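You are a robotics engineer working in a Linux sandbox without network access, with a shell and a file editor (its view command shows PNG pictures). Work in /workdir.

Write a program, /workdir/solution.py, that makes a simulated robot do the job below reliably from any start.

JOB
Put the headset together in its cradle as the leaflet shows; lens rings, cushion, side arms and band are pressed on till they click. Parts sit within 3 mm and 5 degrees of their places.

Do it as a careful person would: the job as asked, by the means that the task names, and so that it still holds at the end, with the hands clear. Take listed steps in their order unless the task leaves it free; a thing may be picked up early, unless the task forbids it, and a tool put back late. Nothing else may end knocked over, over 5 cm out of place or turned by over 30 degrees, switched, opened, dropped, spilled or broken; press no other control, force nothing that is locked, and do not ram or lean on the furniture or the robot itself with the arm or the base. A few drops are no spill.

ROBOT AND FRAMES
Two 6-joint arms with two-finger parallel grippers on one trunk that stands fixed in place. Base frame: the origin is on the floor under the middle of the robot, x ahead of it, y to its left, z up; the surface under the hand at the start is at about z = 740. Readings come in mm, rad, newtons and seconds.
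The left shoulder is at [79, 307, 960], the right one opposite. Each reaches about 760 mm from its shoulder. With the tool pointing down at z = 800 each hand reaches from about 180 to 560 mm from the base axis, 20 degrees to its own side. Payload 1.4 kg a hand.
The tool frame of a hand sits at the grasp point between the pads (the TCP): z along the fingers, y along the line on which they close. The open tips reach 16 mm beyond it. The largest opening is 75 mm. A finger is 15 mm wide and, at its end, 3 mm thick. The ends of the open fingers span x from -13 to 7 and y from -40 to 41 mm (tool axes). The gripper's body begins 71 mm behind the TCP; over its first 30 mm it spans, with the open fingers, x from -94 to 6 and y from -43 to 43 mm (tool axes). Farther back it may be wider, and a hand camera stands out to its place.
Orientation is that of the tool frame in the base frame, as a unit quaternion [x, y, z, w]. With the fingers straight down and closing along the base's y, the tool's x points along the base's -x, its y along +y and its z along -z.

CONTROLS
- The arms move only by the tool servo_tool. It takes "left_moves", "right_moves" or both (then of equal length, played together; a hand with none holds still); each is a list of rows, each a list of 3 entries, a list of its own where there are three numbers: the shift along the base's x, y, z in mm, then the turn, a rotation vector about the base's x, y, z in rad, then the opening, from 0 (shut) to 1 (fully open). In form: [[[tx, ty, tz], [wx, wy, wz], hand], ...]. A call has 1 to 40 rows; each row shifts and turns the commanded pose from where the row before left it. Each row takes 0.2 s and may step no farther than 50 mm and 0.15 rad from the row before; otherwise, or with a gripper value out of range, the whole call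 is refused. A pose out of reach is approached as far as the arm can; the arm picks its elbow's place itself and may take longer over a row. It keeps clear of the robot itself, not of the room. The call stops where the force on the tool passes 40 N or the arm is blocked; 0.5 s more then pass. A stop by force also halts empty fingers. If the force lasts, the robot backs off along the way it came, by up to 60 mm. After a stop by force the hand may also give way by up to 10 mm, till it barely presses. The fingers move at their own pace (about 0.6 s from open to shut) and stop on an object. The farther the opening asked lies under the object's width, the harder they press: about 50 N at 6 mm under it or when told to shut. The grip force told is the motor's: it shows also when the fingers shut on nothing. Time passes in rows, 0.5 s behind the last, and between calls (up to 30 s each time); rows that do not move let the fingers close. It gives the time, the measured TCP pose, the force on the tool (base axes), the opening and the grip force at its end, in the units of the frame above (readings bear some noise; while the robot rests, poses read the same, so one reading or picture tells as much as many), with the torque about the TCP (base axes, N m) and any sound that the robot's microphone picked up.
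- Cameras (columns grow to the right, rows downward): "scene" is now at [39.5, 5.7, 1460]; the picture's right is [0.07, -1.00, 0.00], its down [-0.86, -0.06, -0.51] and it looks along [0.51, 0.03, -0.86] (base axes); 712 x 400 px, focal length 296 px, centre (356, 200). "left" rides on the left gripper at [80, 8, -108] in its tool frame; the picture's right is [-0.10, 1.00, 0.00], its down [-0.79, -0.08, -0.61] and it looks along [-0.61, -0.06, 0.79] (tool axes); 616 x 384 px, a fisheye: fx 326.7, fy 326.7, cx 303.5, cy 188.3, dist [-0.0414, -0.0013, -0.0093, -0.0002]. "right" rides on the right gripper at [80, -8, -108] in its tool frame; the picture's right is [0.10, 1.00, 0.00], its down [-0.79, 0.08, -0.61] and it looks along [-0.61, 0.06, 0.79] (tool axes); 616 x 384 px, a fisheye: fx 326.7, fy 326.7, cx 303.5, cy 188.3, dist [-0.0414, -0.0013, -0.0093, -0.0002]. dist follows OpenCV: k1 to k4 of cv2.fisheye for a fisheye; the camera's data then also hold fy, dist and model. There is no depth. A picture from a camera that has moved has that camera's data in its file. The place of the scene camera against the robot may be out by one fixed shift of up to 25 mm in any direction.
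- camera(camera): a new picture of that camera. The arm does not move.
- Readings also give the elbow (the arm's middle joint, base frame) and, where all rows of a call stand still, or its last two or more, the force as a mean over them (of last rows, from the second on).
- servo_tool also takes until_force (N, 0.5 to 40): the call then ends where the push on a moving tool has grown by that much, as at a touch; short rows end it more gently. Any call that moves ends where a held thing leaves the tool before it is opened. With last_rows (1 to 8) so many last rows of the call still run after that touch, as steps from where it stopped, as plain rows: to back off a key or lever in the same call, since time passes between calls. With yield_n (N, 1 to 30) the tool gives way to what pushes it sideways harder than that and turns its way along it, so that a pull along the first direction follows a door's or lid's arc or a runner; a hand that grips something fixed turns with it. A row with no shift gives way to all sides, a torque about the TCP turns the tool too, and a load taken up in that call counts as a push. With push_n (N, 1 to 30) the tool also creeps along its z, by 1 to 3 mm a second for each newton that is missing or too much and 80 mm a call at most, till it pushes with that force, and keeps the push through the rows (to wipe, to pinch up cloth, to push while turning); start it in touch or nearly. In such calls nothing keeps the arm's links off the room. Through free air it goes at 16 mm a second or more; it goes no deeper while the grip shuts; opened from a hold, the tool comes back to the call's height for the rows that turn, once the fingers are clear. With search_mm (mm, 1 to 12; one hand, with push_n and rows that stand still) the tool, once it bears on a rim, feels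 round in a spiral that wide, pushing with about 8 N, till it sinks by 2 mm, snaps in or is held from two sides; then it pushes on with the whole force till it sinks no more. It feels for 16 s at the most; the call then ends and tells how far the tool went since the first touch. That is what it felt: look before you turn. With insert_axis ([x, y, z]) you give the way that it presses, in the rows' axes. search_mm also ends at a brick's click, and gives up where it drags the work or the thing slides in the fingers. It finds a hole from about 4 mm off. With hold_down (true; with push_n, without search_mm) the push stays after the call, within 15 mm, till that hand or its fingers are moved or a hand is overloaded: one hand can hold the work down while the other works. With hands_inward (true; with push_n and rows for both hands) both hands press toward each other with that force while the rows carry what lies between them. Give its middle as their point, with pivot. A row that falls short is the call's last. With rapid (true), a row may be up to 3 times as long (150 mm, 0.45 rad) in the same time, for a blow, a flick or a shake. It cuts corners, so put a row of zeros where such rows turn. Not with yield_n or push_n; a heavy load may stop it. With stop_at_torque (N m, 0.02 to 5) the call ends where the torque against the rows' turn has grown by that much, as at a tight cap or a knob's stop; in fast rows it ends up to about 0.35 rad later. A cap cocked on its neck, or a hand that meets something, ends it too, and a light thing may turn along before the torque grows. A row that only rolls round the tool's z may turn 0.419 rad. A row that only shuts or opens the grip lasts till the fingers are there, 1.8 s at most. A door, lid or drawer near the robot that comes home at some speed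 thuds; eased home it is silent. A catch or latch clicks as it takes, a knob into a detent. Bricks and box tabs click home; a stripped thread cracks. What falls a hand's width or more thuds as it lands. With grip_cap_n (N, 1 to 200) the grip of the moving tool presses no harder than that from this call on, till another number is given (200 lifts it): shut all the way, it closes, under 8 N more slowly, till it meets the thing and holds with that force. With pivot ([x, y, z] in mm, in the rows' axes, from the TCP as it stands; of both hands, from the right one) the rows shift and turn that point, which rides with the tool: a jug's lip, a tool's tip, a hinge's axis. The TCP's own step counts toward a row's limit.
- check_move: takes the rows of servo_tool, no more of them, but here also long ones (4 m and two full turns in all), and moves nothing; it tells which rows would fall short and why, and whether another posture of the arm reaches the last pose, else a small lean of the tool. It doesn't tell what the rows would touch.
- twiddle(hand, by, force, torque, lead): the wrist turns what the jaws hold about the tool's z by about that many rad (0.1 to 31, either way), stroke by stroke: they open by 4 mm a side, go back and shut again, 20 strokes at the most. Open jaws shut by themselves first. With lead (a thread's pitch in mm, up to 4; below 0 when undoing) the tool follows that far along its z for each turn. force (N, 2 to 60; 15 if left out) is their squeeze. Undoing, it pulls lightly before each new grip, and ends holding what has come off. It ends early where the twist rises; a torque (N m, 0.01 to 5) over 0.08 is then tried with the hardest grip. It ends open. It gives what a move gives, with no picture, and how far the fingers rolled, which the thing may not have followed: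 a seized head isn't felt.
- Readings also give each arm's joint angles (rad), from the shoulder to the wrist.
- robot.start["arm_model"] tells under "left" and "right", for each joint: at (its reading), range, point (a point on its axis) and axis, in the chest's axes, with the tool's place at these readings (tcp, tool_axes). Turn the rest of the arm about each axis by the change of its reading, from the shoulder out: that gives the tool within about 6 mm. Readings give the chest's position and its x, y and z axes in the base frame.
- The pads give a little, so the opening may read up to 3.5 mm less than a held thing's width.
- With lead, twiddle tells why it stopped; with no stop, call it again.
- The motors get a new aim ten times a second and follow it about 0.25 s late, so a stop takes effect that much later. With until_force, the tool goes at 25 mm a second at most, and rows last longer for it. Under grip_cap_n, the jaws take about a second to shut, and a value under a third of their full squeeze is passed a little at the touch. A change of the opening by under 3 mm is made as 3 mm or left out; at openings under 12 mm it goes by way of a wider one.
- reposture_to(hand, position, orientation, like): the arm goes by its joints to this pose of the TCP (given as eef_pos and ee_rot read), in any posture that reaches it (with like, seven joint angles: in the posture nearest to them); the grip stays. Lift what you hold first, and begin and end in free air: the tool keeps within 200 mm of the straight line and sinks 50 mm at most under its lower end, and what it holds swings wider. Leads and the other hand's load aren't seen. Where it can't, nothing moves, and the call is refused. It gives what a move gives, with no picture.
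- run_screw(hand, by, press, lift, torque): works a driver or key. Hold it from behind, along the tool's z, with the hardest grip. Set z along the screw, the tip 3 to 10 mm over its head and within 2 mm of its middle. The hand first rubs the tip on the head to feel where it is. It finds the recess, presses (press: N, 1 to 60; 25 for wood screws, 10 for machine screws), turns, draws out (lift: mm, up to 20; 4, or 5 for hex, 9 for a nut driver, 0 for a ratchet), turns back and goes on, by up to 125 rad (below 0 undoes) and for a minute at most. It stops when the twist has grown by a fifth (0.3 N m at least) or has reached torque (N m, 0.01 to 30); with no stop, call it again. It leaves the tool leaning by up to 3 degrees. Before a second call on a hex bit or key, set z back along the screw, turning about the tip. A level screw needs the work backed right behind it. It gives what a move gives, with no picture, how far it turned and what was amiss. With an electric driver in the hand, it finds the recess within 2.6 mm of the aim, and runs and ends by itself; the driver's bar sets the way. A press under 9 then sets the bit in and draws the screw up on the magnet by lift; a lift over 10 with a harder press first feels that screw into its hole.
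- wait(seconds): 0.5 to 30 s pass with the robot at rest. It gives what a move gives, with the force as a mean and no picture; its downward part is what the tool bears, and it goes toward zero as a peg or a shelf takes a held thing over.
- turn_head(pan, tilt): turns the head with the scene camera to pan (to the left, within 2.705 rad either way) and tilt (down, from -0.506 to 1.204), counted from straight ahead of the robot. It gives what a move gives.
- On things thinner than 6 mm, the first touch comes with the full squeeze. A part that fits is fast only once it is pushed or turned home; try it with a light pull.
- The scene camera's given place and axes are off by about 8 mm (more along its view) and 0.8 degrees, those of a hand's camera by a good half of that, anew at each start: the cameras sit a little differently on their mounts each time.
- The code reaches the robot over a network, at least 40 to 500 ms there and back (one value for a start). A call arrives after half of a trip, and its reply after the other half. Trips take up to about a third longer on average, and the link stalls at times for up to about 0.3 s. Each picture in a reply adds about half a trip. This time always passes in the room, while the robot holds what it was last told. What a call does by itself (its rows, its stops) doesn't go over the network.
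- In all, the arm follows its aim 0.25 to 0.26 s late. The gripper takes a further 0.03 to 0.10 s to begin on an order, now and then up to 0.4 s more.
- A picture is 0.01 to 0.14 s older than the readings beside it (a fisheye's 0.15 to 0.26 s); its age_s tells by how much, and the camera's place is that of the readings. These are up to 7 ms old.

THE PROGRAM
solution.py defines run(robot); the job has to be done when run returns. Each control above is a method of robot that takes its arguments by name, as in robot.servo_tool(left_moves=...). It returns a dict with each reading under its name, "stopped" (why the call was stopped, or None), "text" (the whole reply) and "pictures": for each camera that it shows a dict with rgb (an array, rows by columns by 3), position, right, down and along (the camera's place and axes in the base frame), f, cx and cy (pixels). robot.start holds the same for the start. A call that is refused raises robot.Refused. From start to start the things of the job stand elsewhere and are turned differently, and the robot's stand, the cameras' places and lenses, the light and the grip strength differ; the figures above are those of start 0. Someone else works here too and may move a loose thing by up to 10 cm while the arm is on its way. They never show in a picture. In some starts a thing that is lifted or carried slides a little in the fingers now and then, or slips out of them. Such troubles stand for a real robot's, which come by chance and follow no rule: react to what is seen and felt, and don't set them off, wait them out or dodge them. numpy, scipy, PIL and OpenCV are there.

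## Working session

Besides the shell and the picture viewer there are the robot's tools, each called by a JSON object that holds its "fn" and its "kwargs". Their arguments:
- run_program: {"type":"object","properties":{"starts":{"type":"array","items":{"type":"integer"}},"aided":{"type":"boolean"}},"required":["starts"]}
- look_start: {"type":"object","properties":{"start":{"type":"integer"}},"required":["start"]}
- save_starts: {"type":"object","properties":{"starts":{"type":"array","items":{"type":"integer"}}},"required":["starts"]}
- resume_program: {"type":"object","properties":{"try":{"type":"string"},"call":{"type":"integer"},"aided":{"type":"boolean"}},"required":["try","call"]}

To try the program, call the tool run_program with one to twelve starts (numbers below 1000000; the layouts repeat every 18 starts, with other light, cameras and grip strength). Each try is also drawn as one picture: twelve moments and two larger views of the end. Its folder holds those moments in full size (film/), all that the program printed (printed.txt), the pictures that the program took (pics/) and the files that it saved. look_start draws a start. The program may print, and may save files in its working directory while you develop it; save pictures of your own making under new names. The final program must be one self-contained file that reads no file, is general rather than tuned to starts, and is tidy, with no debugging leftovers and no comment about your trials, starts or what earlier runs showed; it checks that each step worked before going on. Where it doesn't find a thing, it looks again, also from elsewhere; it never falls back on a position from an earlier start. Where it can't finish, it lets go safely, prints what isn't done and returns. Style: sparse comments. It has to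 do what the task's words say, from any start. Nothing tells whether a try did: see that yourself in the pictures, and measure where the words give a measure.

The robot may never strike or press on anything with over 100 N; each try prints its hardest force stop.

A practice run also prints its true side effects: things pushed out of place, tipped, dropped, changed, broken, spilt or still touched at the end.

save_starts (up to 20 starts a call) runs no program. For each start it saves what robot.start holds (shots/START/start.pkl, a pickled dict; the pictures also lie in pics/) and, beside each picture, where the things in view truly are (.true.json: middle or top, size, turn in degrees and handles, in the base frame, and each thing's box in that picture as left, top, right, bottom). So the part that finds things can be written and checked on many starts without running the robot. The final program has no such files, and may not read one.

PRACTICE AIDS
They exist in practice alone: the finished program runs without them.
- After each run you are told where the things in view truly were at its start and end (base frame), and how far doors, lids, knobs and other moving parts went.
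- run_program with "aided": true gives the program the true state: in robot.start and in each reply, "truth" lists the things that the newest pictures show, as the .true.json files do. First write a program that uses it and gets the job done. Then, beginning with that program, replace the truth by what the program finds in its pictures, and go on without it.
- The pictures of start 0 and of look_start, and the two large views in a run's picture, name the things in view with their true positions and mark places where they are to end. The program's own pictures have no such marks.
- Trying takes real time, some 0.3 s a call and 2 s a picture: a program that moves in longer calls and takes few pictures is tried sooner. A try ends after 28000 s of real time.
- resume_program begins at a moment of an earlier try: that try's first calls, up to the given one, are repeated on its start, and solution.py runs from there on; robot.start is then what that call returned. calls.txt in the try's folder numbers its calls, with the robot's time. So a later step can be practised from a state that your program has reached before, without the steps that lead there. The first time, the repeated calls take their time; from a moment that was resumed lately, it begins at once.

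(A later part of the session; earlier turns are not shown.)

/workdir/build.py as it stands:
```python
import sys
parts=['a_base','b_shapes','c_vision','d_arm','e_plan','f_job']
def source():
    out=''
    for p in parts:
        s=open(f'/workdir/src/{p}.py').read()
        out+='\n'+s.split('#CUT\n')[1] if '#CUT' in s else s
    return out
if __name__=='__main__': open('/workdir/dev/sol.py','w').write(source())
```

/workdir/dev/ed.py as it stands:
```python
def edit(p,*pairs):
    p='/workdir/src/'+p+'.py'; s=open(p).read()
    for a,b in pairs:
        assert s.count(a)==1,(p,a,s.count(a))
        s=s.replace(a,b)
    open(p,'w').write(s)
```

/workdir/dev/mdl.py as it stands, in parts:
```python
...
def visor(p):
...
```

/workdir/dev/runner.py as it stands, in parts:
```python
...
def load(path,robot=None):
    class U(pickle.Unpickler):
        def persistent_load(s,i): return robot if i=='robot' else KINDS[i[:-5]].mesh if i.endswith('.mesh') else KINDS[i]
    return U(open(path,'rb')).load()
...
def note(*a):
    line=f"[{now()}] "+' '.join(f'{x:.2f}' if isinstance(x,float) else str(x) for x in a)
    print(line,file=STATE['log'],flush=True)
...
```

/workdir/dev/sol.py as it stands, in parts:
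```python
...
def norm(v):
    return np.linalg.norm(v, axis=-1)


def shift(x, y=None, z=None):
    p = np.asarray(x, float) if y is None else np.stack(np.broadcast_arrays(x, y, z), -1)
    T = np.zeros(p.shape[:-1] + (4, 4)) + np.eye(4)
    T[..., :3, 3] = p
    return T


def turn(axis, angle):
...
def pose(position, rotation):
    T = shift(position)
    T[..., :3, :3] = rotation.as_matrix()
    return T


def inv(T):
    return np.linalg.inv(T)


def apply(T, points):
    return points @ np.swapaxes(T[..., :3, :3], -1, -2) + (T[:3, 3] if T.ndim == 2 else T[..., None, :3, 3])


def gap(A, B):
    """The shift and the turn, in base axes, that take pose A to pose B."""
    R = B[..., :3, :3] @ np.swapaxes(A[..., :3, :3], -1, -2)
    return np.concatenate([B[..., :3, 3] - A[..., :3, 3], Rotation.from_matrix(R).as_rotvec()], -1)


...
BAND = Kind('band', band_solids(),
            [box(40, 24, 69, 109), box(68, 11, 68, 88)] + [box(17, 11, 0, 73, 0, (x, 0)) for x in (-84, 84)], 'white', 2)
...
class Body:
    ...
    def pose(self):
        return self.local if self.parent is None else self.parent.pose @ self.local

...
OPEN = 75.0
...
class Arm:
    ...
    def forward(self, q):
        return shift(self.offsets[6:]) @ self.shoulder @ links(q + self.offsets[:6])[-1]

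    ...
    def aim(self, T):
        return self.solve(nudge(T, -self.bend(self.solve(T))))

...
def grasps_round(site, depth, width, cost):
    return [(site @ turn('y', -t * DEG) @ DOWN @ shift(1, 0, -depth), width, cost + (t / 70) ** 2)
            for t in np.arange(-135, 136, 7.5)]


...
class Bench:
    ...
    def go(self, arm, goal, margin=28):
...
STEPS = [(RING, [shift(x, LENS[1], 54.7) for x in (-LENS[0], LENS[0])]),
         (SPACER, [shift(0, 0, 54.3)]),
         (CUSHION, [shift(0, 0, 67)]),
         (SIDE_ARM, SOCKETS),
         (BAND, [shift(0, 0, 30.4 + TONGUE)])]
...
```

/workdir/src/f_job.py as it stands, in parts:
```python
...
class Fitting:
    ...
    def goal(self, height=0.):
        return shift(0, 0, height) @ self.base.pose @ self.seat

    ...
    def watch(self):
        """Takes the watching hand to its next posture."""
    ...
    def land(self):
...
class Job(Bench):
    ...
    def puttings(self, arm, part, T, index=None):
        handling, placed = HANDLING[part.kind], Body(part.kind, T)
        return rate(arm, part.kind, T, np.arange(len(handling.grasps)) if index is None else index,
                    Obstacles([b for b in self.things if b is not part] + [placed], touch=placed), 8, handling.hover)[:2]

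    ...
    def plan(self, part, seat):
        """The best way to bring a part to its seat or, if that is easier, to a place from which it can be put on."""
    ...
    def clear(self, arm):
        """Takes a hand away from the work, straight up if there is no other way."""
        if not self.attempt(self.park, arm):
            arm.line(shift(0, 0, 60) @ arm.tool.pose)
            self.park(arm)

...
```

```bash
cd /workdir && ./nv 030_start8 0 | grep -n "band" | head -20; ./nv 030_start8 230 | head -120
```

```text
147:[257] refound band [-1.5 0.1 -1.7]
148:[257] band right 4.49 27 0 direct
151:[268] DROP band [524 -336.1 805.4] 0
152:[268] TROUBLE the band was let go
153:[282] fallen band 0.74 0.92 713 [489.5 -374 798.6] [0 -0 1]
154:[282] hunt band [[0.05, 260.73], [0.08, 325.98], [0.06, 291.78]] -17.08 -16.70
155:[282] fallen band 0.74 0.06 815 [489.5 -374.7 796.9] [-0 -0 -1]
156:[282] fallen band 0.68 0.92 712 [489.6 -373.9 798.6] [-0 0 1]
157:[282] hunt band [[0.1, 262.76], [0.09, 322.66], [0.05, 296.05]] -16.40 -16.41
158:[282] fallen band 0.68 0.08 881 [491.8 -373.7 797.2] [0 -0 -1]
160:[282] band right 6.01 27 0 direct
166:[294] hunt band [[0.8, 89.82], [0.59, 127.61]] 41.65 41.32
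167:[294] hunt band [[0.8, 89.82], [0.59, 127.61]] 41.65 37.98
170:[301] hunt band [[0.84, 89.69], [0.51, 149.05]] 43.16 43.64
171:[301] hunt band [[0.84, 89.74], [0.56, 134.54]] 43.64 43.57
175:[309] hunt band [[0.84, 89.92], [0.61, 169.99]] 43.91 43.72
176:[309] hunt band [[0.84, 89.92], [0.61, 169.99]] 43.91 43.56
180:[314] hunt band [[0.83, 87.68], [0.54, 158.8]] 43.03 42.91
181:[314] hunt band [[0.83, 87.68], [0.54, 158.8]] 43.03 43.16
185:[321] hunt band [[0.83, 89.78], [0.6, 176.38]] 42.15 42.08
[232] width 8 8.80 [2 -0.4 1.8 -0.1 0.2 0.3]
[234] lookouts 19 [6 1 3 4] [4 5.1 5.3 5.5]
[235] watching [-274 3.4 188.2]
[237] seen [-2.5 -1.9 74.9 0 1 0.6] 0.76/44 0.87/91 blur 1.14 [-2.7 -0.1 1.8 -0.5 0.6 -0.4]
[240] hunt side arm [[0.54, 74.4], [0.91, 52.65]] 48.09 46.44
[240] hunt side arm [[0.54, 74.4], [0.91, 52.65]] 48.09 47.09
[240] seen [-1.3 -0.5 33.7 0.4 0.1 0.3] 0.54/74 0.91/52 blur 1.16 [-0.1 0.2 -0.3 -0.6 0.1 -0.3]
[242] before [-0.4 -0.3 29.3 0.2 -0.1 -0.1]
[246] hunt side arm [[0.58, 72.6], [0.89, 46.69]] 46.23 47.60
[246] hunt side arm [[0.55, 69.84], [0.91, 46.68]] 47.60 47.67
[246] seen [-0.4 0.1 18.1 -0 -0.3 -0 ] 0.55/69 0.89/46 blur 1.05 [0.3 -0.2 -0.2 -0.1 0.1 -0.1]
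[246] lean 11.18 2 [-0.4 0.1 18.1 -0 -0.3 -0 ] [0.5, 0.1, 1.1]
[246] lean 11.18 2 [-0.4 0.1 18.1 -0 -0.3 -0 ] [0.5, 0.1, 1.1]
[247] lean 3.41 2 [-2.6 -0.8 10.3 -0.2 0.5 -0.3] [0.6, -0.5, 0.5]
[247] lean 3.41 2 [-2.6 -0.8 10.3 -0.2 0.5 -0.3] [0.6, -0.5, 0.5]
[248] lean 0 2 [-2.3 -1 3.2 -0.2 0.5 -0.3] [0.2, 0.2, 1.3]
[248] lean 0 2 [-2.3 -1 3.2 -0.2 0.5 -0.3] [0.2, 0.2, 1.3]
[251] hunt side arm [[0.6, 63.64], [0.97, 35.74]] 50.26 49.40
[251] hunt side arm [[0.6, 63.64], [0.97, 35.74]] 50.26 47.14
[251] seen [-0 0.3 1.6 -0 -0.1 -0.1] 0.60/63 1/35 blur 1.07 [0.1 0 -0.1 -0.4 0.1 -0.2]
[251] lean 0 21 [-0 0.3 1.6 -0 -0.1 -0.1] [-0.4, -0.4, 3.0]
[251] lean 0 0.50 [-0 0.3 1.6 -0 -0.1 -0.1] [-0.4, -0.4, 3.0]
[252] heard snap
[253] opened [-1.6 -1.3 -0.6 -0.1 0.3 0.1]
[257] refound band [-1.5 0.1 -1.7]
[257] band right 4.49 27 0 direct
[260] close 0.84
[264] width 41.40 42.60 [-0.1 -0.2 -0.7 0 -0.1 0.1]
[268] DROP band [524 -336.1 805.4] 0
[268] TROUBLE the band was let go
[282] fallen band 0.74 0.92 713 [489.5 -374 798.6] [0 -0 1]
[282] hunt band [[0.05, 260.73], [0.08, 325.98], [0.06, 291.78]] -17.08 -16.70
[282] fallen band 0.74 0.06 815 [489.5 -374.7 796.9] [-0 -0 -1]
[282] fallen band 0.68 0.92 712 [489.6 -373.9 798.6] [-0 0 1]
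[282] hunt band [[0.1, 262.76], [0.09, 322.66], [0.05, 296.05]] -16.40 -16.41
[282] fallen band 0.68 0.08 881 [491.8 -373.7 797.2] [0 -0 -1]
[282] FOUND 0.92 [489.5 -374 798.6] [0 -0 1] True
[282] band right 6.01 27 0 direct
[285] hunt None [[0.58, 16.08]] 6.03 1.22
[285] close 0.77
[289] width 41.40 42.60 [1.2 0.8 0.5 -0.3 -0.1 0 ]
[291] lookouts 36 [25 14 2 12] [15 15.2 15.5 16.4]
[292] watching [2.1 260.7 168 ]
[294] hunt band [[0.8, 89.82], [0.59, 127.61]] 41.65 41.32
[294] hunt band [[0.8, 89.82], [0.59, 127.61]] 41.65 37.98
[294] hunt None [[0.59, 127.61]] 41.65 42.02
[294] seen [0.6 -2.4 48.3 1.5 1.2 -2.8] 0.84/89 0.58/126 blur 1.86 [-0.3 0 0.9 0.2 -1 0.3]
[301] hunt band [[0.84, 89.69], [0.51, 149.05]] 43.16 43.64
[301] hunt band [[0.84, 89.74], [0.56, 134.54]] 43.64 43.57
[301] hunt None [[0.56, 134.54]] 43.64 40.87
[301] seen [-0.8 -0.5 39.2 0 0 0 ] 0.84/89 0.56/134 blur 1.44 [-0.1 0.4 -0 -0.2 0 0.1]
[305] before [0.2 0 34.5 0.1 -0.1 -0.1]
[309] hunt band [[0.84, 89.92], [0.61, 169.99]] 43.91 43.72
[309] hunt band [[0.84, 89.92], [0.61, 169.99]] 43.91 43.56
[309] hunt None [[0.61, 169.99]] 43.91 43.88
[309] seen [1.7 1 29.9 0.5 0.1 -1.9] 0.84/89 0.61/169 blur 1.68 [-0 -0 -0.1 0 0 -0 ]
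[310] -- again
[314] hunt band [[0.83, 87.68], [0.54, 158.8]] 43.03 42.91
[314] hunt band [[0.83, 87.68], [0.54, 158.8]] 43.03 43.16
[314] hunt None [[0.54, 158.8]] 43.03 43.11
[314] seen [-1.4 -0.5 34.6 -0.2 0.3 -0.3] 0.83/87 0.54/158 blur 1.29 [0 -0.1 -0 0.1 0 -0 ]
[317] before [-0.6 0 31.4 -0.1 0.1 -0.2]
[321] hunt band [[0.83, 89.78], [0.6, 176.38]] 42.15 42.08
[321] hunt band [[0.83, 89.78], [0.6, 176.38]] 42.15 41.84
[321] hunt None [[0.6, 176.38]] 42.15 41.88
[321] seen [-3.8 -1.3 30 0.2 1.1 -2.4] 0.83/89 0.60/176 blur 1.56 [0.1 0.1 -0.1 -0 0.1 0 ]
[322] -- again
[327] hunt band [[0.83, 89.31], [0.54, 160.25]] 42.29 42.33
[327] hunt band [[0.83, 89.31], [0.54, 160.25]] 42.29 42.45
[327] hunt None [[0.54, 160.25]] 42.29 42.80
[327] seen [-1.4 -0.2 34.9 -0.1 0.4 -0.5] 0.83/88 0.51/159 blur 1.49 [0 -0 -0 0 0 -0]
[331] before [0.2 0.3 32.9 0.1 0.2 -0.5]
[335] hunt band [[0.83, 88.64], [0.65, 172.77]] 44.68 44.59
[335] hunt band [[0.83, 88.64], [0.65, 172.77]] 44.68 44.80
[335] hunt None [[0.65, 172.77]] 44.68 44.64
[335] seen [0.2 -0.3 29.9 0.1 -0.4 -0.7] 0.83/88 0.64/172 blur 1.64 [-0 -0 -0.2 0 0 -0 ]
[336] -- again
[341] hunt band [[0.84, 91.03], [0.3, 154.73]] 40.76 43.39
[341] hunt band [[0.85, 90.74], [0.54, 159.02]] 43.39 43.27
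[341] hunt None [[0.54, 159.02]] 43.39 43.62
[341] seen [-0.1 0 35.4 -0.2 -0.2 -0.2] 0.85/90 0.56/159 blur 1.24 [0.1 -0 -0.1 -0 0.2 -0 ]
[345] before [-1.1 0.3 38.6 -0 -0.3 0 ]
[349] hunt band [[0.84, 89.59], [0.65, 171.57]] 45.06 45.30
[349] hunt band [[0.84, 89.59], [0.65, 171.57]] 45.06 45.18
[349] hunt None [[0.65, 171.57]] 45.06 44.92
[349] seen [3.4 -0.2 29.3 0 -0.2 -1.7] 0.84/89 0.66/171 blur 1.75 [0.3 0.2 -0.9 -0.1 0.5 0.1]
[350] -- again
[353] hunt band [[0.84, 89.47], [0.63, 152.42]] 44.07 44.32
[353] hunt band [[0.84, 89.47], [0.63, 152.42]] 44.07 44.08
[353] hunt None [[0.63, 152.42]] 44.07 44.05
[353] seen [1.5 -0.5 37.9 -0.2 -0.6 -0.1] 0.84/89 0.63/152 blur 1.20 [0.1 -0.2 -0.1 0.1 0.1 -0.1]
[354] before [-0.4 0.4 31.2 -0 0.3 -0.3]
[358] hunt band [[0.84, 89.04], [0.66, 173.55]] 44.16 43.89
[358] hunt band [[0.84, 89.04], [0.66, 173.55]] 44.16 43.50
[358] hunt None [[0.66, 173.55]] 44.16 43.90
[358] seen [3.5 1 30.2 0.4 -0.9 -0.8] 0.84/89 0.67/173 blur 1.69 [-0 0.1 -0 -0 -0 0 ]
[359] -- again
[364] hunt band [[0.84, 90.0], [0.67, 172.12]] 44.37 44.13
[364] hunt band [[0.84, 90.0], [0.67, 172.12]] 44.37 44.05
[364] hunt None [[0.67, 172.12]] 44.37 44.10
[364] seen [0.4 0.5 29.5 0 0.4 -0.5] 0.84/89 0.66/171 blur 1.14 [0 -0 -0 0 0 -0]
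[368] before [-0.1 0.2 29.2 0 0.2 -0.4]
[372] hunt band [[0.83, 85.82], [0.67, 175.56]] 44.23 44.12
[372] hunt band [[0.83, 85.82], [0.67, 175.56]] 44.23 44.30
[372] hunt None [[0.67, 175.56]] 44.23 44.30
[372] seen [1.7 1 30 0.3 -0.8 -0.7] 0.83/85 0.67/175 blur 1.75 [0.3 0.3 -0.5 -0.1 0.3 0.1]
[373] -- again
[373] TROUBLE the band would not go on
[380] down [0.1 1.8 -1.1 0.2 -0.3 0.3] [-1.8, -1.1, 0.2]
[385] refound band [-1.4 -0.4 -1 ]
[385] band right 4.47 28 0 direct
[388] close 0.90
[394] width 41.40 42.60 [0.2 0.1 1.1 0.2 -0 -0.3]
[396] lookouts 36 [16 2 28 25] [13.1 14 14.5 14.5]
[397] watching [273.8 68.4 121.6]
[399] hunt band [[0.74, 70.04], [0.55, 167.07]] 54.90 57.75
[399] seen [6.9 6 49.5 0.4 0.2 0.7] 0.78/69 0.77/167 blur 1.69 [1.1 0.9 -0.2 -0.1 1.2 0.7]
[406] seen [-2 0.2 39.5 0.2 0.5 0.2] 0.83/71 0.86/170 blur 1.37 [0 0.3 -0 -0.1 -0.1 0.2]
[410] before [0.2 -0.1 34.9 0 -0.2 0.2]
[414] seen [1.5 -0.2 24.1 0.3 0 -0.2] 0.85/69 0.86/166 blur 1.63 [0.1 -0.3 -0.1 0.1 0.1 -0.1]
```

```bash
cd /workdir && cat dev/ov.py; ls runs/030_start8/ov | tail -50 | tr '\n' ' '
```

```text
import sys,glob,cv2,numpy as np
run=glob.glob(f'/workdir/runs/{sys.argv[1]}*')[0]; sc=float(sys.argv[2]); cols=int(sys.argv[3]); ims=[]
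for n in sys.argv[4:]:
    for f in sorted(glob.glob(f'{run}/ov/{int(n.split("_")[0]):03d}_{n.split("_")[1] if "_" in n else "*"}.jpg')):
        im=cv2.resize(cv2.imread(f),None,fx=sc,fy=sc,interpolation=cv2.INTER_AREA); cv2.putText(im,f[-9:-4],(5,20),0,0.7,(0,255,255),2); ims.append(im)
H=max(i.shape[0] for i in ims); W=max(i.shape[1] for i in ims)
S=np.zeros((H*((len(ims)+cols-1)//cols),W*cols,3),np.uint8)
for i,im in enumerate(ims): S[i//cols*H:i//cols*H+im.shape[0],i%cols*W:i%cols*W+im.shape[1]]=im
cv2.imwrite('/workdir/pics/s.png',S)
251_0.jpg 251_1.jpg 257_0.jpg 260_0.jpg 272_0.jpg 274_0.jpg 276_0.jpg 278_0.jpg 280_0.jpg 282_0.jpg 282_1.jpg 282_2.jpg 285_0.jpg 294_0.jpg 294_1.jpg 301_0.jpg 301_1.jpg 309_0.jpg 309_1.jpg 314_0.jpg 314_1.jpg 321_0.jpg 321_1.jpg 327_0.jpg 327_1.jpg 335_0.jpg 335_1.jpg 341_0.jpg 341_1.jpg 349_0.jpg 349_1.jpg 353_0.jpg 353_1.jpg 358_0.jpg 358_1.jpg 364_0.jpg 364_1.jpg 372_0.jpg 372_1.jpg 377_0.jpg 385_0.jpg 388_0.jpg 399_0.jpg 399_1.jpg 406_0.jpg 406_1.jpg 414_0.jpg 414_1.jpg 419_0.jpg 419_1.jpg 
```

```bash
cd /workdir && python3 dev/ov.py 030_start8 0.8 2 309 406
```

```text
(no output)
```

View /workdir/pics/s.png

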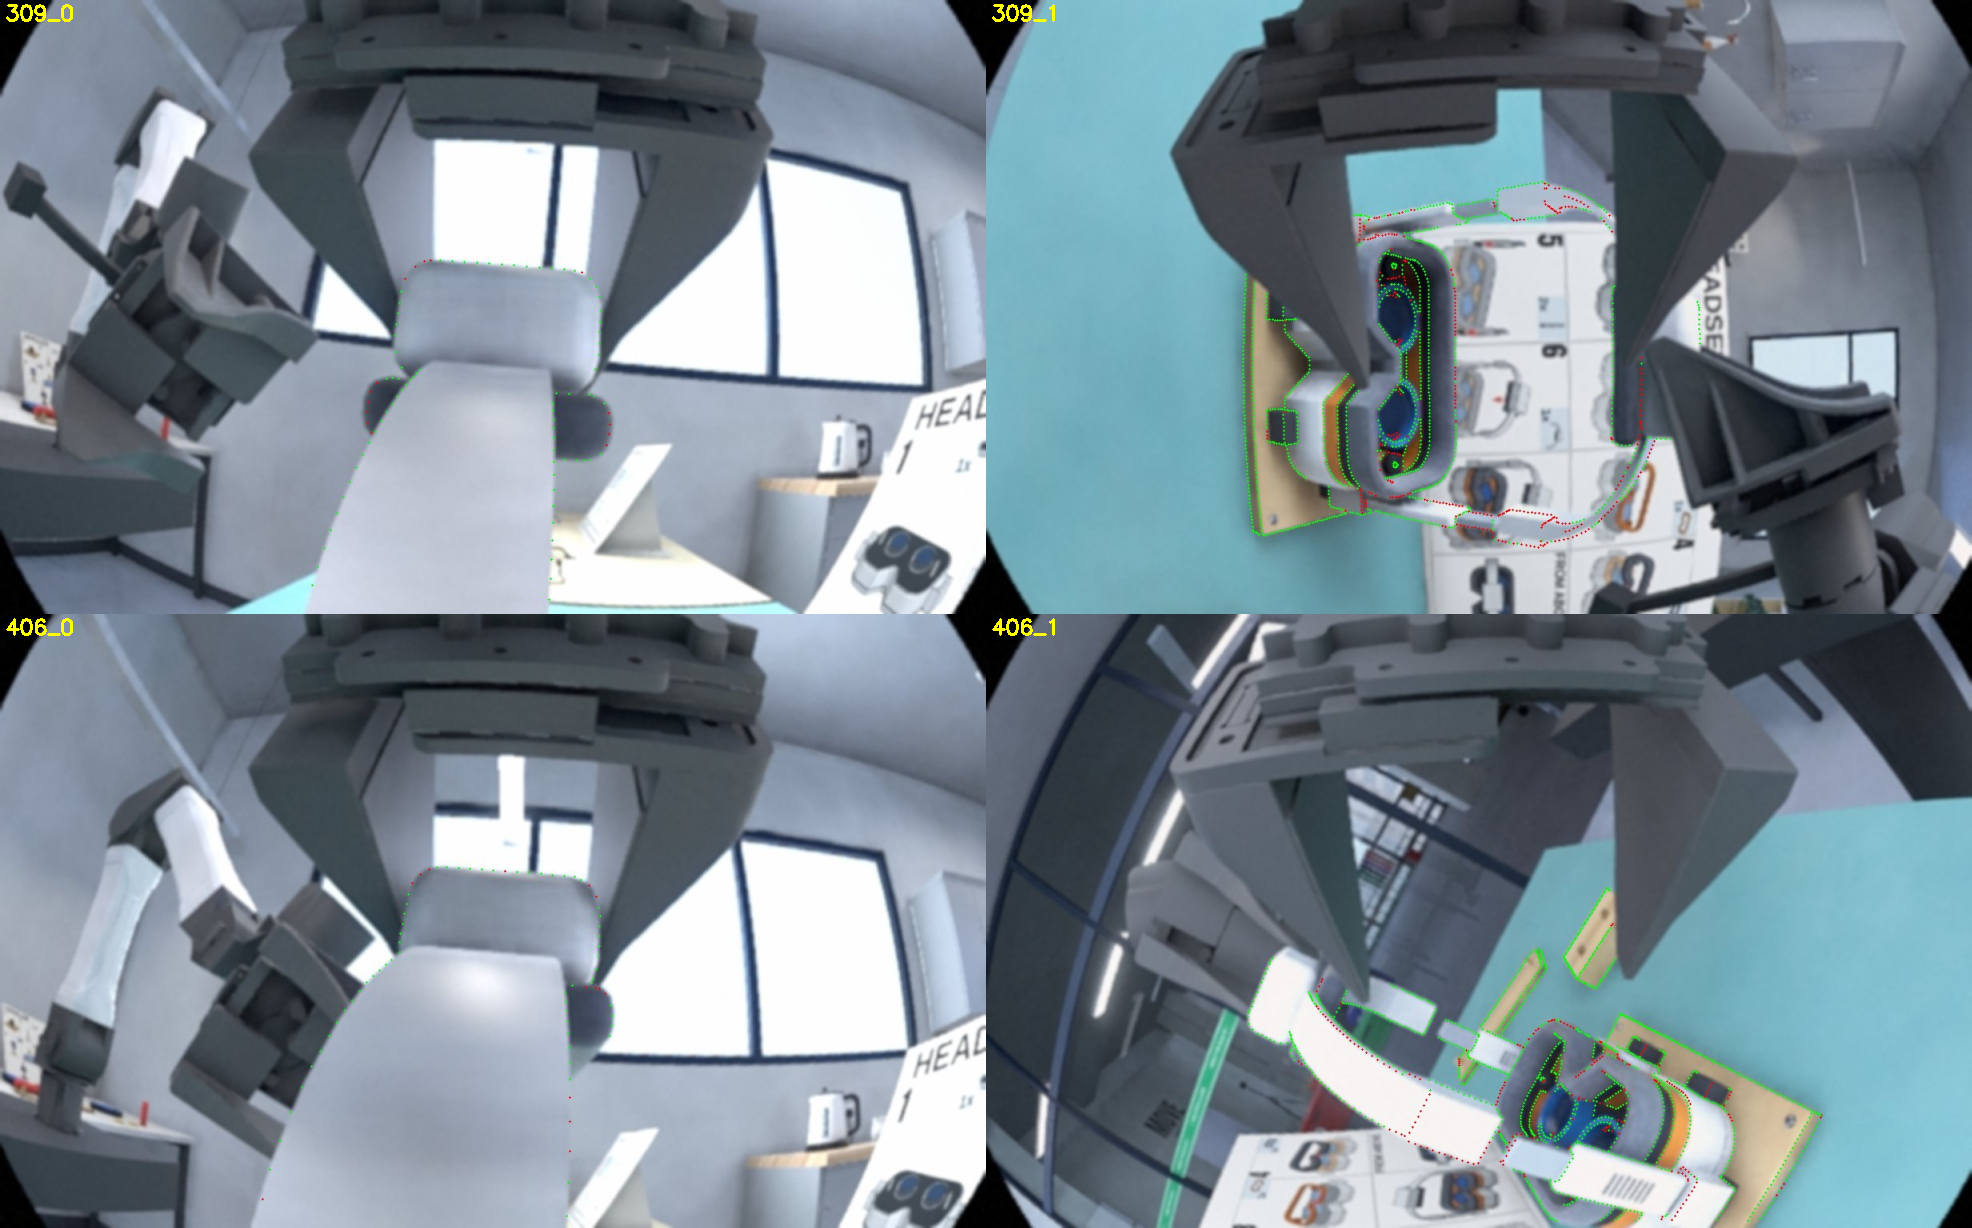

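```bash
cd /workdir && cat dev/runner.py && cat dev/ed.py && sed -n 1,330p src/d_arm.py
```

```text
import os,sys,pickle,time,traceback,io,shutil
os.environ.setdefault('OMP_NUM_THREADS','1')
import numpy as np,cv2
import sol
from sol import *
np.set_printoptions(precision=1,suppress=True,linewidth=220,legacy='1.25')
class Rec:
    def __init__(s,robot,n0=0): s.robot=robot; s.start=robot.start; s.Refused=robot.Refused; s.log=[]; s.n=n0; s.truth=None; s.f=open('calls.pkl','wb'); pickle.dump(robot.start,s.f)
    def __getattr__(s,name):
        def call(**kw):
            s.n+=1
            r=getattr(s.robot,name)(**kw); pickle.dump((name,kw,{k:v for k,v in r.items() if k!='pictures'}),s.f); s.f.flush()
            if r.get('truth'): s.truth=r['truth']
            return r
        return call
KINDS={k:v for k,v in vars(sol).items() if isinstance(v,Kind)}
_init=Picture.__init__
def _pinit(s,data,eye): _init(s,data,eye); s.data=data
Picture.__init__=_pinit
Picture.__getstate__=lambda s:(s.data,s.eye,s.hand)
def _set(s,st): _pinit(s,*st[:2]); s.hand=st[2] if len(st)>2 else []
Picture.__setstate__=_set
class P(pickle.Pickler):
    def persistent_id(s,o):
        if isinstance(o,Rec): return 'robot'
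        if isinstance(o,(Kind,Mesh)):
            for k,v in KINDS.items():
                if o is v: return k
                if o is v.mesh: return k+'.mesh'
def load(path,robot=None):
    class U(pickle.Unpickler):
        def persistent_load(s,i): return robot if i=='robot' else KINDS[i[:-5]].mesh if i.endswith('.mesh') else KINDS[i]
    return U(open(path,'rb')).load()
STATE=dict(rec=None,log=None,t0=time.time(),quiet=True,n=0)
def now(): return STATE['rec'].n if STATE['rec'] else STATE['n']
def note(*a):
    line=f"[{now()}] "+' '.join(f'{x:.2f}' if isinstance(x,float) else str(x) for x in a)
    print(line,file=STATE['log'],flush=True)
def overlay(p,outlines,s=2):
    im=cv2.resize((255*(np.clip(p.image,0,255)/255.)**0.8).astype(np.uint8),None,fx=s,fy=s,interpolation=cv2.INTER_CUBIC)
    for o in outlines:
        if o.picture is p and len(o.points):
            uv=p.project(apply(o.body.pose,o.points)); off,w=o.measure(uv,2)
            for u,ok in zip(uv,(np.abs(off)<1)&(w>0.25)): cv2.circle(im,tuple(((u+.5)*s-.5).round().astype(int)),1,(0,255,0) if ok else (255,0,0),-1)
    return im if p.k is None else im[::-1,::-1]
def seen(self,pictures,outlines):
    os.makedirs('ov',exist_ok=True)
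    for i,p in enumerate(pictures): cv2.imwrite(f"ov/{now():03d}_{i}.jpg",np.ascontiguousarray(overlay(p,outlines)[...,::-1]),[1,85])
def checkpoint(self,tag):
    os.makedirs('ck',exist_ok=True); P(open(f"ck/{now():03d}.pkl",'wb')).dump(self); note('== checkpoint',tag,f"{time.time()-STATE['t0']:.0f}s real, {time.process_time():.0f}s cpu")
def dumped(name):
    inner=getattr(Bench,name)
    def outer(self,*a,**k):
        if STATE['rec']:
            os.makedirs('st',exist_ok=True); P(open(f"st/{now():03d}.pkl",'wb')).dump((self,name,a,k))
        return inner(self,*a,**k)
    setattr(Bench,name,outer)
dumped('study')
Bench.fallen=None; Bench.ever_fallen=set(); sol.note=note; Bench.seen=seen; Job.checkpoint=checkpoint
def main(robot,resume=None,then=None):
    rec=STATE['rec']=Rec(robot,int(resume[-7:-4]) if resume else 0); STATE['log']=open('notes.txt','w'); shutil.copy(sol.__file__,'sol_used.py')
    try:
        if resume: then(load(resume,rec))
        else: sol.run(rec)
    except Exception:
        note(traceback.format_exc()); print(traceback.format_exc()[-400:])
    note('end',f"{time.time()-STATE['t0']:.0f}s real, {time.process_time():.0f}s cpu")
def drops(seed,times=1,kinds=None,rows=(6,22)):
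    """practice only: lets each part go once while it is carried"""
    rng=np.random.default_rng(seed); send=Arm.send; take=Job.take; count=defaultdict(int); st=dict(left=None)
    def take2(self,plan):
        st['left']=None; take(self,plan)
        if count[plan.part]<times and (kinds is None or plan.part.kind in kinds):
            count[plan.part]+=1; st['left']=int(rng.integers(*rows))
    def send2(self,commands,**options):
        if self.held and st['left'] is not None:
            if len(commands)<=st['left']: st['left']-=len(commands)
            else:
                n=st['left']; st['left']=None; held=self.held; self.held=None
                T=links(np.vstack([self.command,commands[:n+2]]))[-1]
                rows=[[e[:3].tolist(),e[3:].tolist(),0 if i<n else min(1,(self.width+16)/75)] for i,e in enumerate(gap(T[:-1],T[1:]))]
                self.read(self.robot.servo_tool(**{self.name+'_moves':rows})); self.command=commands[:n+2][-1]
                send(self,np.tile(self.command,(2,1))) if False else None
                self.robot.wait(seconds=1); self.grip(0); self.held=held
                note('DROP',held.kind.name,held.pose[:3,3],self.width)
                if self.width<0.45*self.held_width: raise Dropped(f'the {held.kind.name} was let go')
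                return send(self,commands[n+2:],**options) if len(commands)>n+2 else True
        return send(self,commands,**options)
    Job.take=take2; Arm.send=send2
def onward():
    """practice only: goes on with the next step when one has failed"""
    def work(self):
        for kind,seats in STEPS:
            lost=0
            for _ in range(3*len(seats)+3):
                if self.free(seats) and lost<2:
                    self.checkpoint('next'); n=now()
                    if not self.attempt(self.fit_next,kind,self.free(seats)):
                        lost+=not any(a.held for a in self.arms) and now()-n>25; self.empty_hands()
            if self.free(seats) and kind in (SPACER,SIDE_ARM): note('GAVE UP',kind.name); break
    Job.work=work
def dump(self,views,part,known,middle,reach):
    if STATE['rec']:
        os.makedirs('fa',exist_ok=True); P(open(f"fa/{now():03d}.pkl",'wb')).dump((self,[v.picture for v in views],part,known,middle,reach))
Bench.dump=dump
def edit(p,*pairs):
    p='/workdir/src/'+p+'.py'; s=open(p).read()
    for a,b in pairs:
        assert s.count(a)==1,(p,a,s.count(a))
        s=s.replace(a,b)
    open(p,'w').write(s)
from c_vision import *
#CUT

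# ---------------------------------------------------------------- arms

OPEN = 75.0
PARK = np.array([1.3, -0.2, 1.75, 1.45, 0, 0])
MOUNT = {'left': pose([80, 7.9, -107.6], Rotation.from_rotvec([-0.496, -0.548, 1.603])),
         'right': pose([80, -7.9, -107.6], Rotation.from_rotvec([-0.534, -0.485, 1.417]))}

# The true tool is off its reading by joint offsets and a shift, by a part that varies with posture, and by play.
OFFSET_DOUBT = np.diag(np.r_[np.array([2.5, 1, 1.2, 2, 2.2, 2]) * DEG, 15, 15, 3] ** 2)
BEND_DOUBT, PLAY_DOUBT = spread(2.5, 0.5), spread(0.9, 0.2)

# The joints' stiffness (N mm per rad), and how far friction leaves them behind their command (rad).
STIFFNESS = np.array([80, 80, 80, 10, 10, 10]) * 1e3
DRAG = np.array([3, 11, 8, 7, 6, 6]) / 1e3


def nearness(a, b):
    return np.exp(-0.5 * (((a[:, None] - b) / [0.9, 0.5, 0.6, 0.8, 0.8, 1.2]) ** 2).sum(-1))


def finger_points(width):
    z = np.array([15.5, 12, 8.5, 5, 1.5, -2, -6, -10, -15, -25, -37, -49, -60])
    back, inner, outer = (np.interp(z, FINGER[:, 0], FINGER[:, k]) for k in (1, 2, 3))
    front = np.full(len(z), 6.6)
    rows = [(front, inner), (front, outer), (back, inner), (back, inner + 2.8), ((front + back) / 2, (inner + outer) / 2 + 1.4)]
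    one = np.vstack([np.c_[x, y + width / 2, z] for x, y in rows])
    return np.vstack([one, one * [1, -1, 1]])


# Spheres (x, y, z, radius) round the gripper's body, its camera and the wrist.
HAND = np.array([(x, y, -82, 17) for x in (-80, -56, -32, -8) for y in (-32, -11, 11, 32)] +
                [(-44, 0, -125, 45), (-44, 0, -165, 42), (15, 0, -120, 20), (50, 0, -120, 20), (88, 0, -119, 27)])


def ramp(a, b):
    rows = int(max(norm(gap(links(a)[-1], links(b)[-1])[:3]) / 25, np.abs(b - a).sum() / 0.12)) + 2
    return np.linspace(a, b, rows + 1)[1:]


class Arm:
    def __init__(self, robot, name):
        self.robot, self.name, self.sign = robot, name, 1 if name == 'left' else -1
        axis = robot.start['arm_model'][name]['point'][0]
        self.shoulder = shift(np.add(robot.start['chest position'], [axis[0], axis[1], 0]))
        self.park = PARK * [self.sign, 1, 1, 1, 1, 1]
        self.tool = Body(None, np.eye(4))
        self.eye = Body(None, MOUNT[name], self.tool)
        self.offsets, self.sightings, self.held = np.zeros(9), [], None
        self.opening, self.width, self.sounds = OPEN, -9., []
        self.held_width, self.held_doubt = 0., None
        self.read(robot.start)
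        self.command, self.sag = self.q, np.zeros(6)
        self.lens = Picture(robot.start['pictures'][name], self.eye)
        rays = self.lens.rays(np.stack(np.meshgrid(*map(np.arange, self.lens.size)), -1))
        depth = cast(self.eye.pose[:3, 3], rays.reshape(-1, 3), [self.tool])[0].reshape(rays.shape[:2])
        clear = np.isinf(depth) & (rays @ self.eye.pose[:3, 2] > 0.62)
        self.window = cv2.erode(clear.astype(np.uint8), np.ones((31, 31)), borderValue=0)

    def read(self, reply):
        self.reply = reply
        angles = np.delete(reply[self.name + '_joint angles'], 2) - [0, 0, 0, 0, np.pi / 2, 0]
        self.q = angles * [-self.sign, 1, 1, 1, self.sign, self.sign]
        self.tool.pose = nudge(self.forward(self.q), self.bend(self.q))
        if abs(reply[self.name + '_width'] - self.width) > 0.2:
            self.width = reply[self.name + '_width']
            self.tool.mesh = Mesh(hand_solids(self.width, self.sign), 1.5)

    def forward(self, q):
        return shift(self.offsets[6:]) @ self.shoulder @ links(q + self.offsets[:6])[-1]

    def solve(self, T):
        return joints(inv(shift(self.offsets[6:]) @ self.shoulder) @ T) - self.offsets[:6]

    def aim(self, T):
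        return self.solve(nudge(T, -self.bend(self.solve(T))))

    def sensitivity(self, Q):
        J = jacobian(Q + self.offsets[:6])
        return np.concatenate([J, np.broadcast_to(np.eye(6, 3), (len(Q), 6, 3))], -1).reshape(-1, 9)

    def bend(self, q):
        if not self.sightings:
            return np.zeros(6)
        near = nearness(q[None], np.array([s[0] for s in self.sightings]))[0]
        return BEND_DOUBT @ (near @ self.weights) + near[-1] ** 4 * PLAY_DOUBT @ self.weights[-1]

    def kernel(self, Q):
        J = self.sensitivity(Q)
        return J @ OFFSET_DOUBT @ J.T + np.kron(nearness(Q, Q), BEND_DOUBT) + np.kron(np.eye(len(Q)), PLAY_DOUBT)

    def doubt(self):
        """Covariance of the tool's true pose where the arm now stands."""
        K = self.kernel(np.array([self.q] + [s[0] for s in self.sightings]))
        return K[:6, :6] - K[:6, 6:] @ self.gain @ K[6:, :6] if self.sightings else K

    def learn(self, weight, pull):
        """Takes in a sighting of the tool's true pose, as in Gaussian process regression."""
        self.sightings = self.sightings[-59:] + [(self.q, self.tool.pose, weight, pull)]
        Q, seen, weights, pulls = (np.array(x) for x in zip(*self.sightings))
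        W = block_diag(*weights)
        for _ in range(2):
            J = self.sensitivity(Q)
            spreader = inv(W @ self.kernel(Q) + np.eye(len(W)))
            alpha = spreader @ (W @ (gap(self.forward(Q), seen).ravel() + J @ self.offsets) + pulls.ravel())
            self.offsets = OFFSET_DOUBT @ J.T @ alpha
        self.gain, self.weights = spreader @ W, alpha.reshape(-1, 6)
        self.read(self.reply)

    def grip_doubt(self, scale, mm=2.5, degrees=3):
        """Covariance, in the tool's axes, of where a slip between the pads may leave the held part."""
        lever = np.eye(6)
        lever[:3, 3:] = np.cross(self.held.local[:3, 3], np.eye(3))
        return scale ** 2 * lever @ spread([mm, 1, mm], [2.3, degrees, 2]) @ lever.T

    def spheres(self, q, width):
        """Spheres round the fingers, then round the rest of the hand and the arm, for many postures."""
        frames = [shift(self.offsets[6:]) @ self.shoulder @ F for F in links(q + self.offsets[:6])]
        fingers = finger_points(width)
        shoulder, elbow, wrist = (frames[k][..., None, :3, 3] for k in (1, 2, 3))
        t = np.linspace(0, 1, 6)[:, None]
        centres = [apply(frames[-1], np.vstack([fingers, HAND[:, :3]])), elbow + t * (wrist - elbow),
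                   shoulder + t[2:5] * (elbow - shoulder)]
        return np.concatenate(centres, -2), np.r_[np.zeros(len(fingers)), HAND[:, 3], np.full(9, 45)]

    def send(self, commands, **options):
        """Commands these joint angles, one set to a row; tells whether the arm could follow them."""
        way = np.vstack([self.command, commands])
        steps = gap(links(way[:-1])[-1], links(way[1:])[-1])
        splits = np.maximum(norm(steps[:, :3]) / 47, norm(steps[:, 3:]) / 0.14).astype(int) + 1
        commands = np.vstack([np.linspace(a, b, n + 1)[1:] for a, b, n in zip(way, way[1:], splits)])
        for i in range(0, len(commands), 40):
            T = links(np.vstack([self.command, commands[i:i + 40]]))[-1]
            rows = [[e[:3].tolist(), e[3:].tolist(), self.opening / OPEN] for e in gap(T[:-1], T[1:])]
            self.read(self.robot.servo_tool(**{self.name + '_moves': rows}, **options))
            self.sounds += re.findall('snap|pop', str(self.reply.get('heard')))
            if 'heard' in self.reply['text']: note('  heard', self.reply['heard'])
            short = self.reply['stopped'] or 'out of reach' in self.reply['text']
            if short: note('  !!', self.name, [l[:150] for l in self.reply['text'].split('\n') if 'out of reach' in l], self.reply['stopped'], self.width)
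            self.command = self.q if short else commands[i:i + 40][-1]
            if self.held and self.width < 0.45 * self.held_width:
                raise Dropped(f'the {self.held.kind.name} slipped out of the fingers')
            if short:
                return False
        return True

    def push(self, command, rocking=0., then=None):
        """Eases to a command, rocks the wrist about it, which frees a part that binds, and eases on to another."""
        t = np.arange(1, 13 * (rocking > 0))[:, None] * np.pi / 6
        rows = [ramp(self.command, command),
                command + rocking * (np.sin(2 * t) * [0, 0, 0, 1, 0, 0] + np.sin(t) * [0, 0, 0, 0, 0.8, 0])]
        return self.send(np.vstack(rows if then is None else rows + [ramp(command, then), then, then]))

    def play(self, path):
        """Runs the arm through these postures in free air, leading each joint by its friction."""
        path, start = np.array(path), self.q
        way, lead = np.diff(np.vstack([start, path]), axis=0), []
        for k in range(len(path)):
            moving = np.abs(way[max(k - 2, 0):k + 1].sum(0)) > 0.002
            lead.append(np.where(moving, DRAG * np.sign(way[max(k - 2, 0):k + 1].sum(0)), lead[-1] if lead else 0))
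        fade = np.maximum(1 - np.arange(1, len(path) + 1) / min(len(path), 4), 0)[:, None]
        done = self.send(path + self.sag + lead + fade * (self.command - start - self.sag))
        if done:
            self.sag = self.sag + 0.4 * (lead[-1] != 0) * np.clip(path[-1] - self.q, -0.05, 0.05)
        return done

    def rezero(self):
        """In free air the command is within friction of the posture, wherever an earlier stop has left it."""
        self.command = self.q + np.clip(self.command - self.sag - self.q, -1.5 * DRAG, 1.5 * DRAG)
        self.sag = np.zeros(6)

    def line(self, T, step=8.):
        e = gap(self.tool.pose, T)
        n = int(max(norm(e[:3]) / step, norm(e[3:]) / 0.06)) + 1
        return self.play([self.aim(nudge(self.tool.pose, e * t)) for t in np.arange(1, n + 1) / n])

    def settle(self, T, points, tolerance, slack=1.5, tries=5):
        """Works against the joints' friction till these points of the tool are where pose T puts them."""
        for k in range(tries + 1):
            miss = apply(T, points) - apply(self.tool.pose, points)
            low = miss[:, 2].mean()
            note('     settle', miss.mean(0), self.sag * 1000)
            if norm(miss[:, :2]).max() < tolerance and np.abs(miss[:, 2]).max() < slack:
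                return True
            if k == tries or not self.line(shift(0, 0, -low * (abs(low) < slack / 2)) @ T):
                return False

    def leaning(self, T, force, point):
        """The command at which the tool, held up at pose T, presses with this force on a point."""
        q = self.aim(T)
        wrench = np.r_[force, np.cross(point - T[:3, 3], force)]
        return q + self.sag + wrench @ jacobian(q + self.offsets[:6]) / STIFFNESS

    def lift(self, height):
        """Raises the held part. One that binds in its guides is rocked out under a light, straight pull, or left."""
        start, sag = self.tool.pose, self.sag
        self.line(shift(0, 0, height) @ start, 5)
        for pull in (2, 2, 2.5, 3, 3.5, 4):
            risen = self.tool.pose[2, 3] - start[2, 3]
            if risen > height - 11:
                return True
            note('   binds', risen, self.reply[self.name + '_contact_force'])
            self.sag = sag
            self.push(self.leaning(shift(0, 0, max(risen, 0) + 8) @ start, pull * UP, self.held.pose[:3, 3]), 0.025)
        self.push(self.aim(start) + sag)
        return False

    def grip(self, opening, rows=1, **options):
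        self.opening = float(np.clip(opening, 0, OPEN))
        return self.send(np.tile(self.command, (rows, 1)), **options)


def room(q):
    """How far postures are from the nearest joint limit, in rad."""
    return np.minimum(q - LOW - [0, 0, 0.3, 0, 0, 0], HIGH - q).min(-1)


def strain(q):
    """A cost for postures near the limits, a stretched arm above all."""
    return 0.15 / (np.maximum(room(q), 0) + 0.1) + 0.5 / np.maximum(q[..., 2] - KINK, 0.1) ** 2


def box_distance(points, T, size):
    d = np.abs(apply(inv(T), points)) - (size[0] - size[3], size[1] - size[3], size[2])
    side = norm(np.maximum(d[..., :2], 0)) + np.minimum(np.maximum(d[..., 0], d[..., 1]), 0) - size[3]
    return np.hypot(np.maximum(side, 0), np.maximum(d[..., 2], 0)) + np.minimum(np.maximum(side, d[..., 2]), 0)


BENCH = box(150, 430, 0, 905)


class Obstacles:
    """The table, the robot's bench, things, and the other arm in some postures. The fingers may touch one thing."""

    def __init__(self, things, other=None, postures=None, touch=None):
        self.boxes = [(b.pose @ T, size, b is touch) for b in things for T, size in b.kind.boxes] + [(*BENCH, False)]
        self.balls = np.zeros((0, 4))
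        if other:
            centres, radii = other.spheres(np.atleast_2d(other.q if postures is None else postures), other.width)
            keep = (radii > 0) | (np.arange(len(radii)) % 3 == 0)
            self.balls = np.vstack([np.c_[c[keep], np.maximum(radii[keep], 5)] for c in centres])

    def distance(self, points, radii=0., fingers=0, pad=0., floor=True):
        """The least distance of each set of spheres, of which the first few are fingers; exact up to 60 mm."""
        radii = np.broadcast_to(radii, points.shape[1])
        least = np.minimum((points[..., 2] - radii).min(1) - TABLE * floor, 60)
        low, high = (points - radii[:, None]).min(1), (points + radii[:, None]).max(1)

        def near(middle, extent):
            return np.flatnonzero(norm(np.maximum(np.maximum(low - middle, middle - high) - extent, 0)) < least)

        for T, size, touched in self.boxes:
            i, k = near(T[:3, 3], np.abs(T[:3, :3]) @ size[:3]), fingers * touched
            least[i] = np.minimum(least[i], (box_distance(points[i, k:], T, size) - radii[k:]).min(1, initial=60))
        for ball in self.balls:
            i = near(ball[:3], ball[3] + pad)
            least[i] = np.minimum(least[i], (norm(points[i] - ball[:3]) - radii).min(1) - ball[3] - pad)
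        return least

    def clearance(self, arm, q, width, load=None):
        centres, radii = arm.spheres(q, width)
        least = self.distance(centres, radii, (radii == 0).sum(), 50)
        own = norm(centres[:, :-9] - arm.shoulder[:3, 3]) - radii[:-9] - 70
        if load is not None:
            least = np.minimum(least, self.distance(apply(arm.forward(q), load), pad=15))
        return np.minimum(least, own.min(1))


def route(arm, goal, obstacles, margin):
    """Postures, one to a row, that lead to the goal clear of the obstacles, slowly where they are near."""
    load = arm.held and apply(arm.held.local, arm.held.mesh.P[::len(arm.held.mesh.P) // 120 + 1])
    width = max(arm.width, arm.opening)
    ends = obstacles.clearance(arm, np.array([arm.q, goal]), width, load)

    def within(p, q):
        return np.clip(p, np.minimum(q, LOW + 0.1), np.maximum(q, HIGH - 0.1))

    def lifted(q, a):
        return within(q + a * np.array([0, -1, 0.25, 0.75, 0, 0]), q)

    def dense(corners, step):
        Q = np.vstack([np.linspace(a, b, 40) for a, b in zip(corners, corners[1:])])
        e = gap(*(lambda T: (T[:-1], T[1:]))(links(Q)[-1]))
        s = np.r_[0, np.cumsum(np.maximum(norm(e[:, :3]), 280 * norm(e[:, 3:])) + 1e-9)]
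        t = np.linspace(0, s[-1], int(s[-1] / step) + 2)
        return np.stack([np.interp(t, s, x) for x in Q.T], -1), t

    def exits(q):
        T = links(q)[-1]
        return [q] + [within(joints(E), q) for E in (T @ shift(0, 0, -70), shift(0, 0, 70) @ T)]

    def escape(q):
        """Small steps out of a tight place, each to where there is most room."""
        way = [q]
        for _ in range(12):
            steps = within(way[-1] + 0.06 * unit(rng.normal(size=(100, 6))) * [0.6, 0.6, 0.6, 1, 1, 1], q)
            clear = obstacles.clearance(arm, steps, width, load)
            way.append(steps[clear.argmax()])
            if clear.max() > 55:
                break
        return way

    def ways():
        lifts = (0, 0.08, 0.16, 0.3, 0.5)
        yield from sorted(([arm.q, c, lifted(c, a), lifted(d, b), d, goal]
                           for a, b, c, d in product(lifts, lifts, exits(arm.q), exits(goal))),
                          key=lambda way: np.abs(np.diff(way, axis=0)).sum())
        out, back = escape(arm.q), escape(goal)[::-1]
        for k in range(200):
            via = lifted((out[-1] + back[0]) / 2, rng.uniform(0, 0.7)) + rng.normal(size=6) * (0.05 + k / 400)
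            a, b = rng.choice(lifts, 2)
            yield out + [lifted(out[-1], a), np.clip(via, LOW + 0.4, HIGH - 0.1), lifted(back[0], b)] + back

    rng = np.random.default_rng(0)
    for way in ways():
        Q, s = dense(way, 12)
        clear = obstacles.clearance(arm, Q, width, load)
        if (clear >= np.minimum(margin, np.minimum(ends[0] + 0.15 * s, ends[1] + 0.15 * (s[-1] - s)) - 1)).all():
            pace = np.minimum(np.clip(0.7 * clear, 7, 36), 10 + 0.5 * np.minimum(s, s[-1] - s))
            time = np.r_[0, np.cumsum(np.diff(s) / np.minimum(pace[1:], pace[:-1]))]
            rows = np.linspace(0, time[-1], int(time[-1]) + 2)[1:]
            return np.stack([np.interp(rows, time, x) for x in Q.T], -1)
```

```bash
cd /workdir && python3 - <<'E'
import sys; sys.path.insert(0,'/workdir/dev'); from ed import edit
edit('e_plan',
('''class Handling:
    """How a part is taken and put on: its grasps, how wide the fingers open, and how deep it engages."""

    def __init__(self, grasps, skews, gape, engage, hover, guides, weight=0.):
        self.grasps, self.widths, self.costs = (np.array(x) for x in zip(*grasps))
''','''def band_grasps():
    across = [shift(0, 0, 89) @ turn('x', a) for a in (np.pi / 2, -np.pi / 2)]
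    return grasps_round(shift(0, 0, 97), 5, 42.6, 0) + [g for site in across for g in grasps_round(site, 3, 39, 5)]


def band_end_grasps():
    sites = [shift(x, 0, 15) @ turn('x', np.pi) @ turn('z', np.pi / 2) for x in (-94.4, 94.4)]
    return [g for site in sites for g in grasps_round(site, 11, 13.2, 10)]


class Handling:
    """How a part is taken and put on. Makeshift grasps serve to move it, but not to press it home."""

    def __init__(self, grasps, skews, gape, engage, hover, guides, weight=0., makeshifts=()):
        self.grasps, self.widths, self.costs = (np.array(x) for x in zip(*grasps, *makeshifts))
        self.makeshift = np.arange(len(self.grasps)) >= len(grasps)
'''),
('''    BAND: Handling(grasps_round(shift(0, 0, 97), 5, 42.6, 0) +
                   [g for flip in (1, -1) for g in grasps_round(shift(0, 0, 89) @ turn('x', flip * np.pi / 2), 3, 39, 5)],
                   [0, -7, 7, -14, 14], 18, 28, 47, [(-94.4, 0, 0), (94.4, 0, 0)], 1.2)}''',
'''    BAND: Handling(band_grasps(), [0, -7, 7, -14, 14], 18, 28, 47, [(-94.4, 0, 0), (94.4, 0, 0)], 1.2, band_end_grasps())}'''))
edit('f_job',
('''        seatings = {arm: self.puttings(arm, part, self.visor.pose @ seat) for arm in self.arms}
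''','''        seatings = {arm: self.puttings(arm, part, self.visor.pose @ seat) for arm in self.arms}
        for cost, _ in seatings.values():
            cost[handling.makeshift] = np.inf
'''),
('''    def watch(self):
        """Takes the watching hand to its next posture."""
        self.helper.opening = OPEN
        while self.lookouts:
            if self.bench.go(self.helper, self.lookouts.pop(0)):
                self.watchers = [self.arm, self.helper]
                note('  watching', apply(inv(self.goal()), self.helper.eye.pose[:3, 3]))
''','''    def watch(self, away=0.):
        """Takes the watching hand to its next posture, if possible one so far from where it is."""
        helper = self.helper
        helper.opening = OPEN
        self.lookouts.sort(key=lambda q: norm(gap(helper.tool.pose, helper.forward(q))[:3]) < away)
        while self.lookouts:
            if self.bench.go(helper, self.lookouts.pop(0)):
                self.watchers = [self.arm, helper]
                note('  watching', apply(inv(self.goal()), self.helper.eye.pose[:3, 3]))
'''),
('''        for _ in range(6):
            self.land()
''','''        for attempt in range(6):
            if attempt in (2, 4):
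                self.watch(140)
            self.land()
'''))
E
python3 build.py && cat > dev/tband.py <<'E'
import sys; sys.path.insert(0,'/workdir/dev')
from runner import *
import glob
for run in sys.argv[1:]:
    f=sorted(glob.glob(f'/workdir/runs/{run}/ck/*.pkl'))[-1]
    job=load(f); job.tried.clear()
    band=[b for b in job.things if b.kind is BAND][0]
    print(run,f[-7:],band.middle,band.pose[2,:3])
    for k in range(3):
        t=time.time(); p=job.plan(band,STEPS[-1][1][0])
        if not p.arm: print('  none'); break
        print('  ',p.arm.name,round(p.cost,1),p.grasp,p.skew,p.final,p.tool[:3,2],p.aim[:3,2],None if p.final else (p.place[:3,3],p.place[2,:3]),round(time.time()-t,1))
        if p.final: break
        band.pose=p.place
E
python3 dev/tband.py 030_start1 030_start12 030_start16 030_start10
```

```text
030_start1 355.pkl [ 663.2 -214.3  793.9] [ 0. -0. -1.]
   right 26.8 174 0.0 False [ 0.9  0.1 -0.5] [-0.2  0.4 -0.9] (array([402. ,  88.2, 763.5]), array([0., 1., 0.])) 0.9
   left 6.7 55 0.0 True [ 0.  0. -1.] [ 1. -0.  0.] None 0.1
030_start12 360.pkl [616.8 -47.3 794. ] [ 0. -0. -1.]
   right 27.0 173 0.0 False [ 0.8 -0.3 -0.6] [ 0.  -0.6 -0.8] (array([ 420. , -396. ,  763.5]), array([0., 1., 0.])) 0.6
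   right 6.8 94 0.0 True [ 0.3  0.  -1. ] [1.  0.2 0. ] None 0.1
030_start16 304.pkl [ 723.5 -527.1  758. ] [0. 1. 0.]
  none
030_start10 351.pkl [ 854.5 -109.2  756.7] [ 0. -1.  0.]
  none
```

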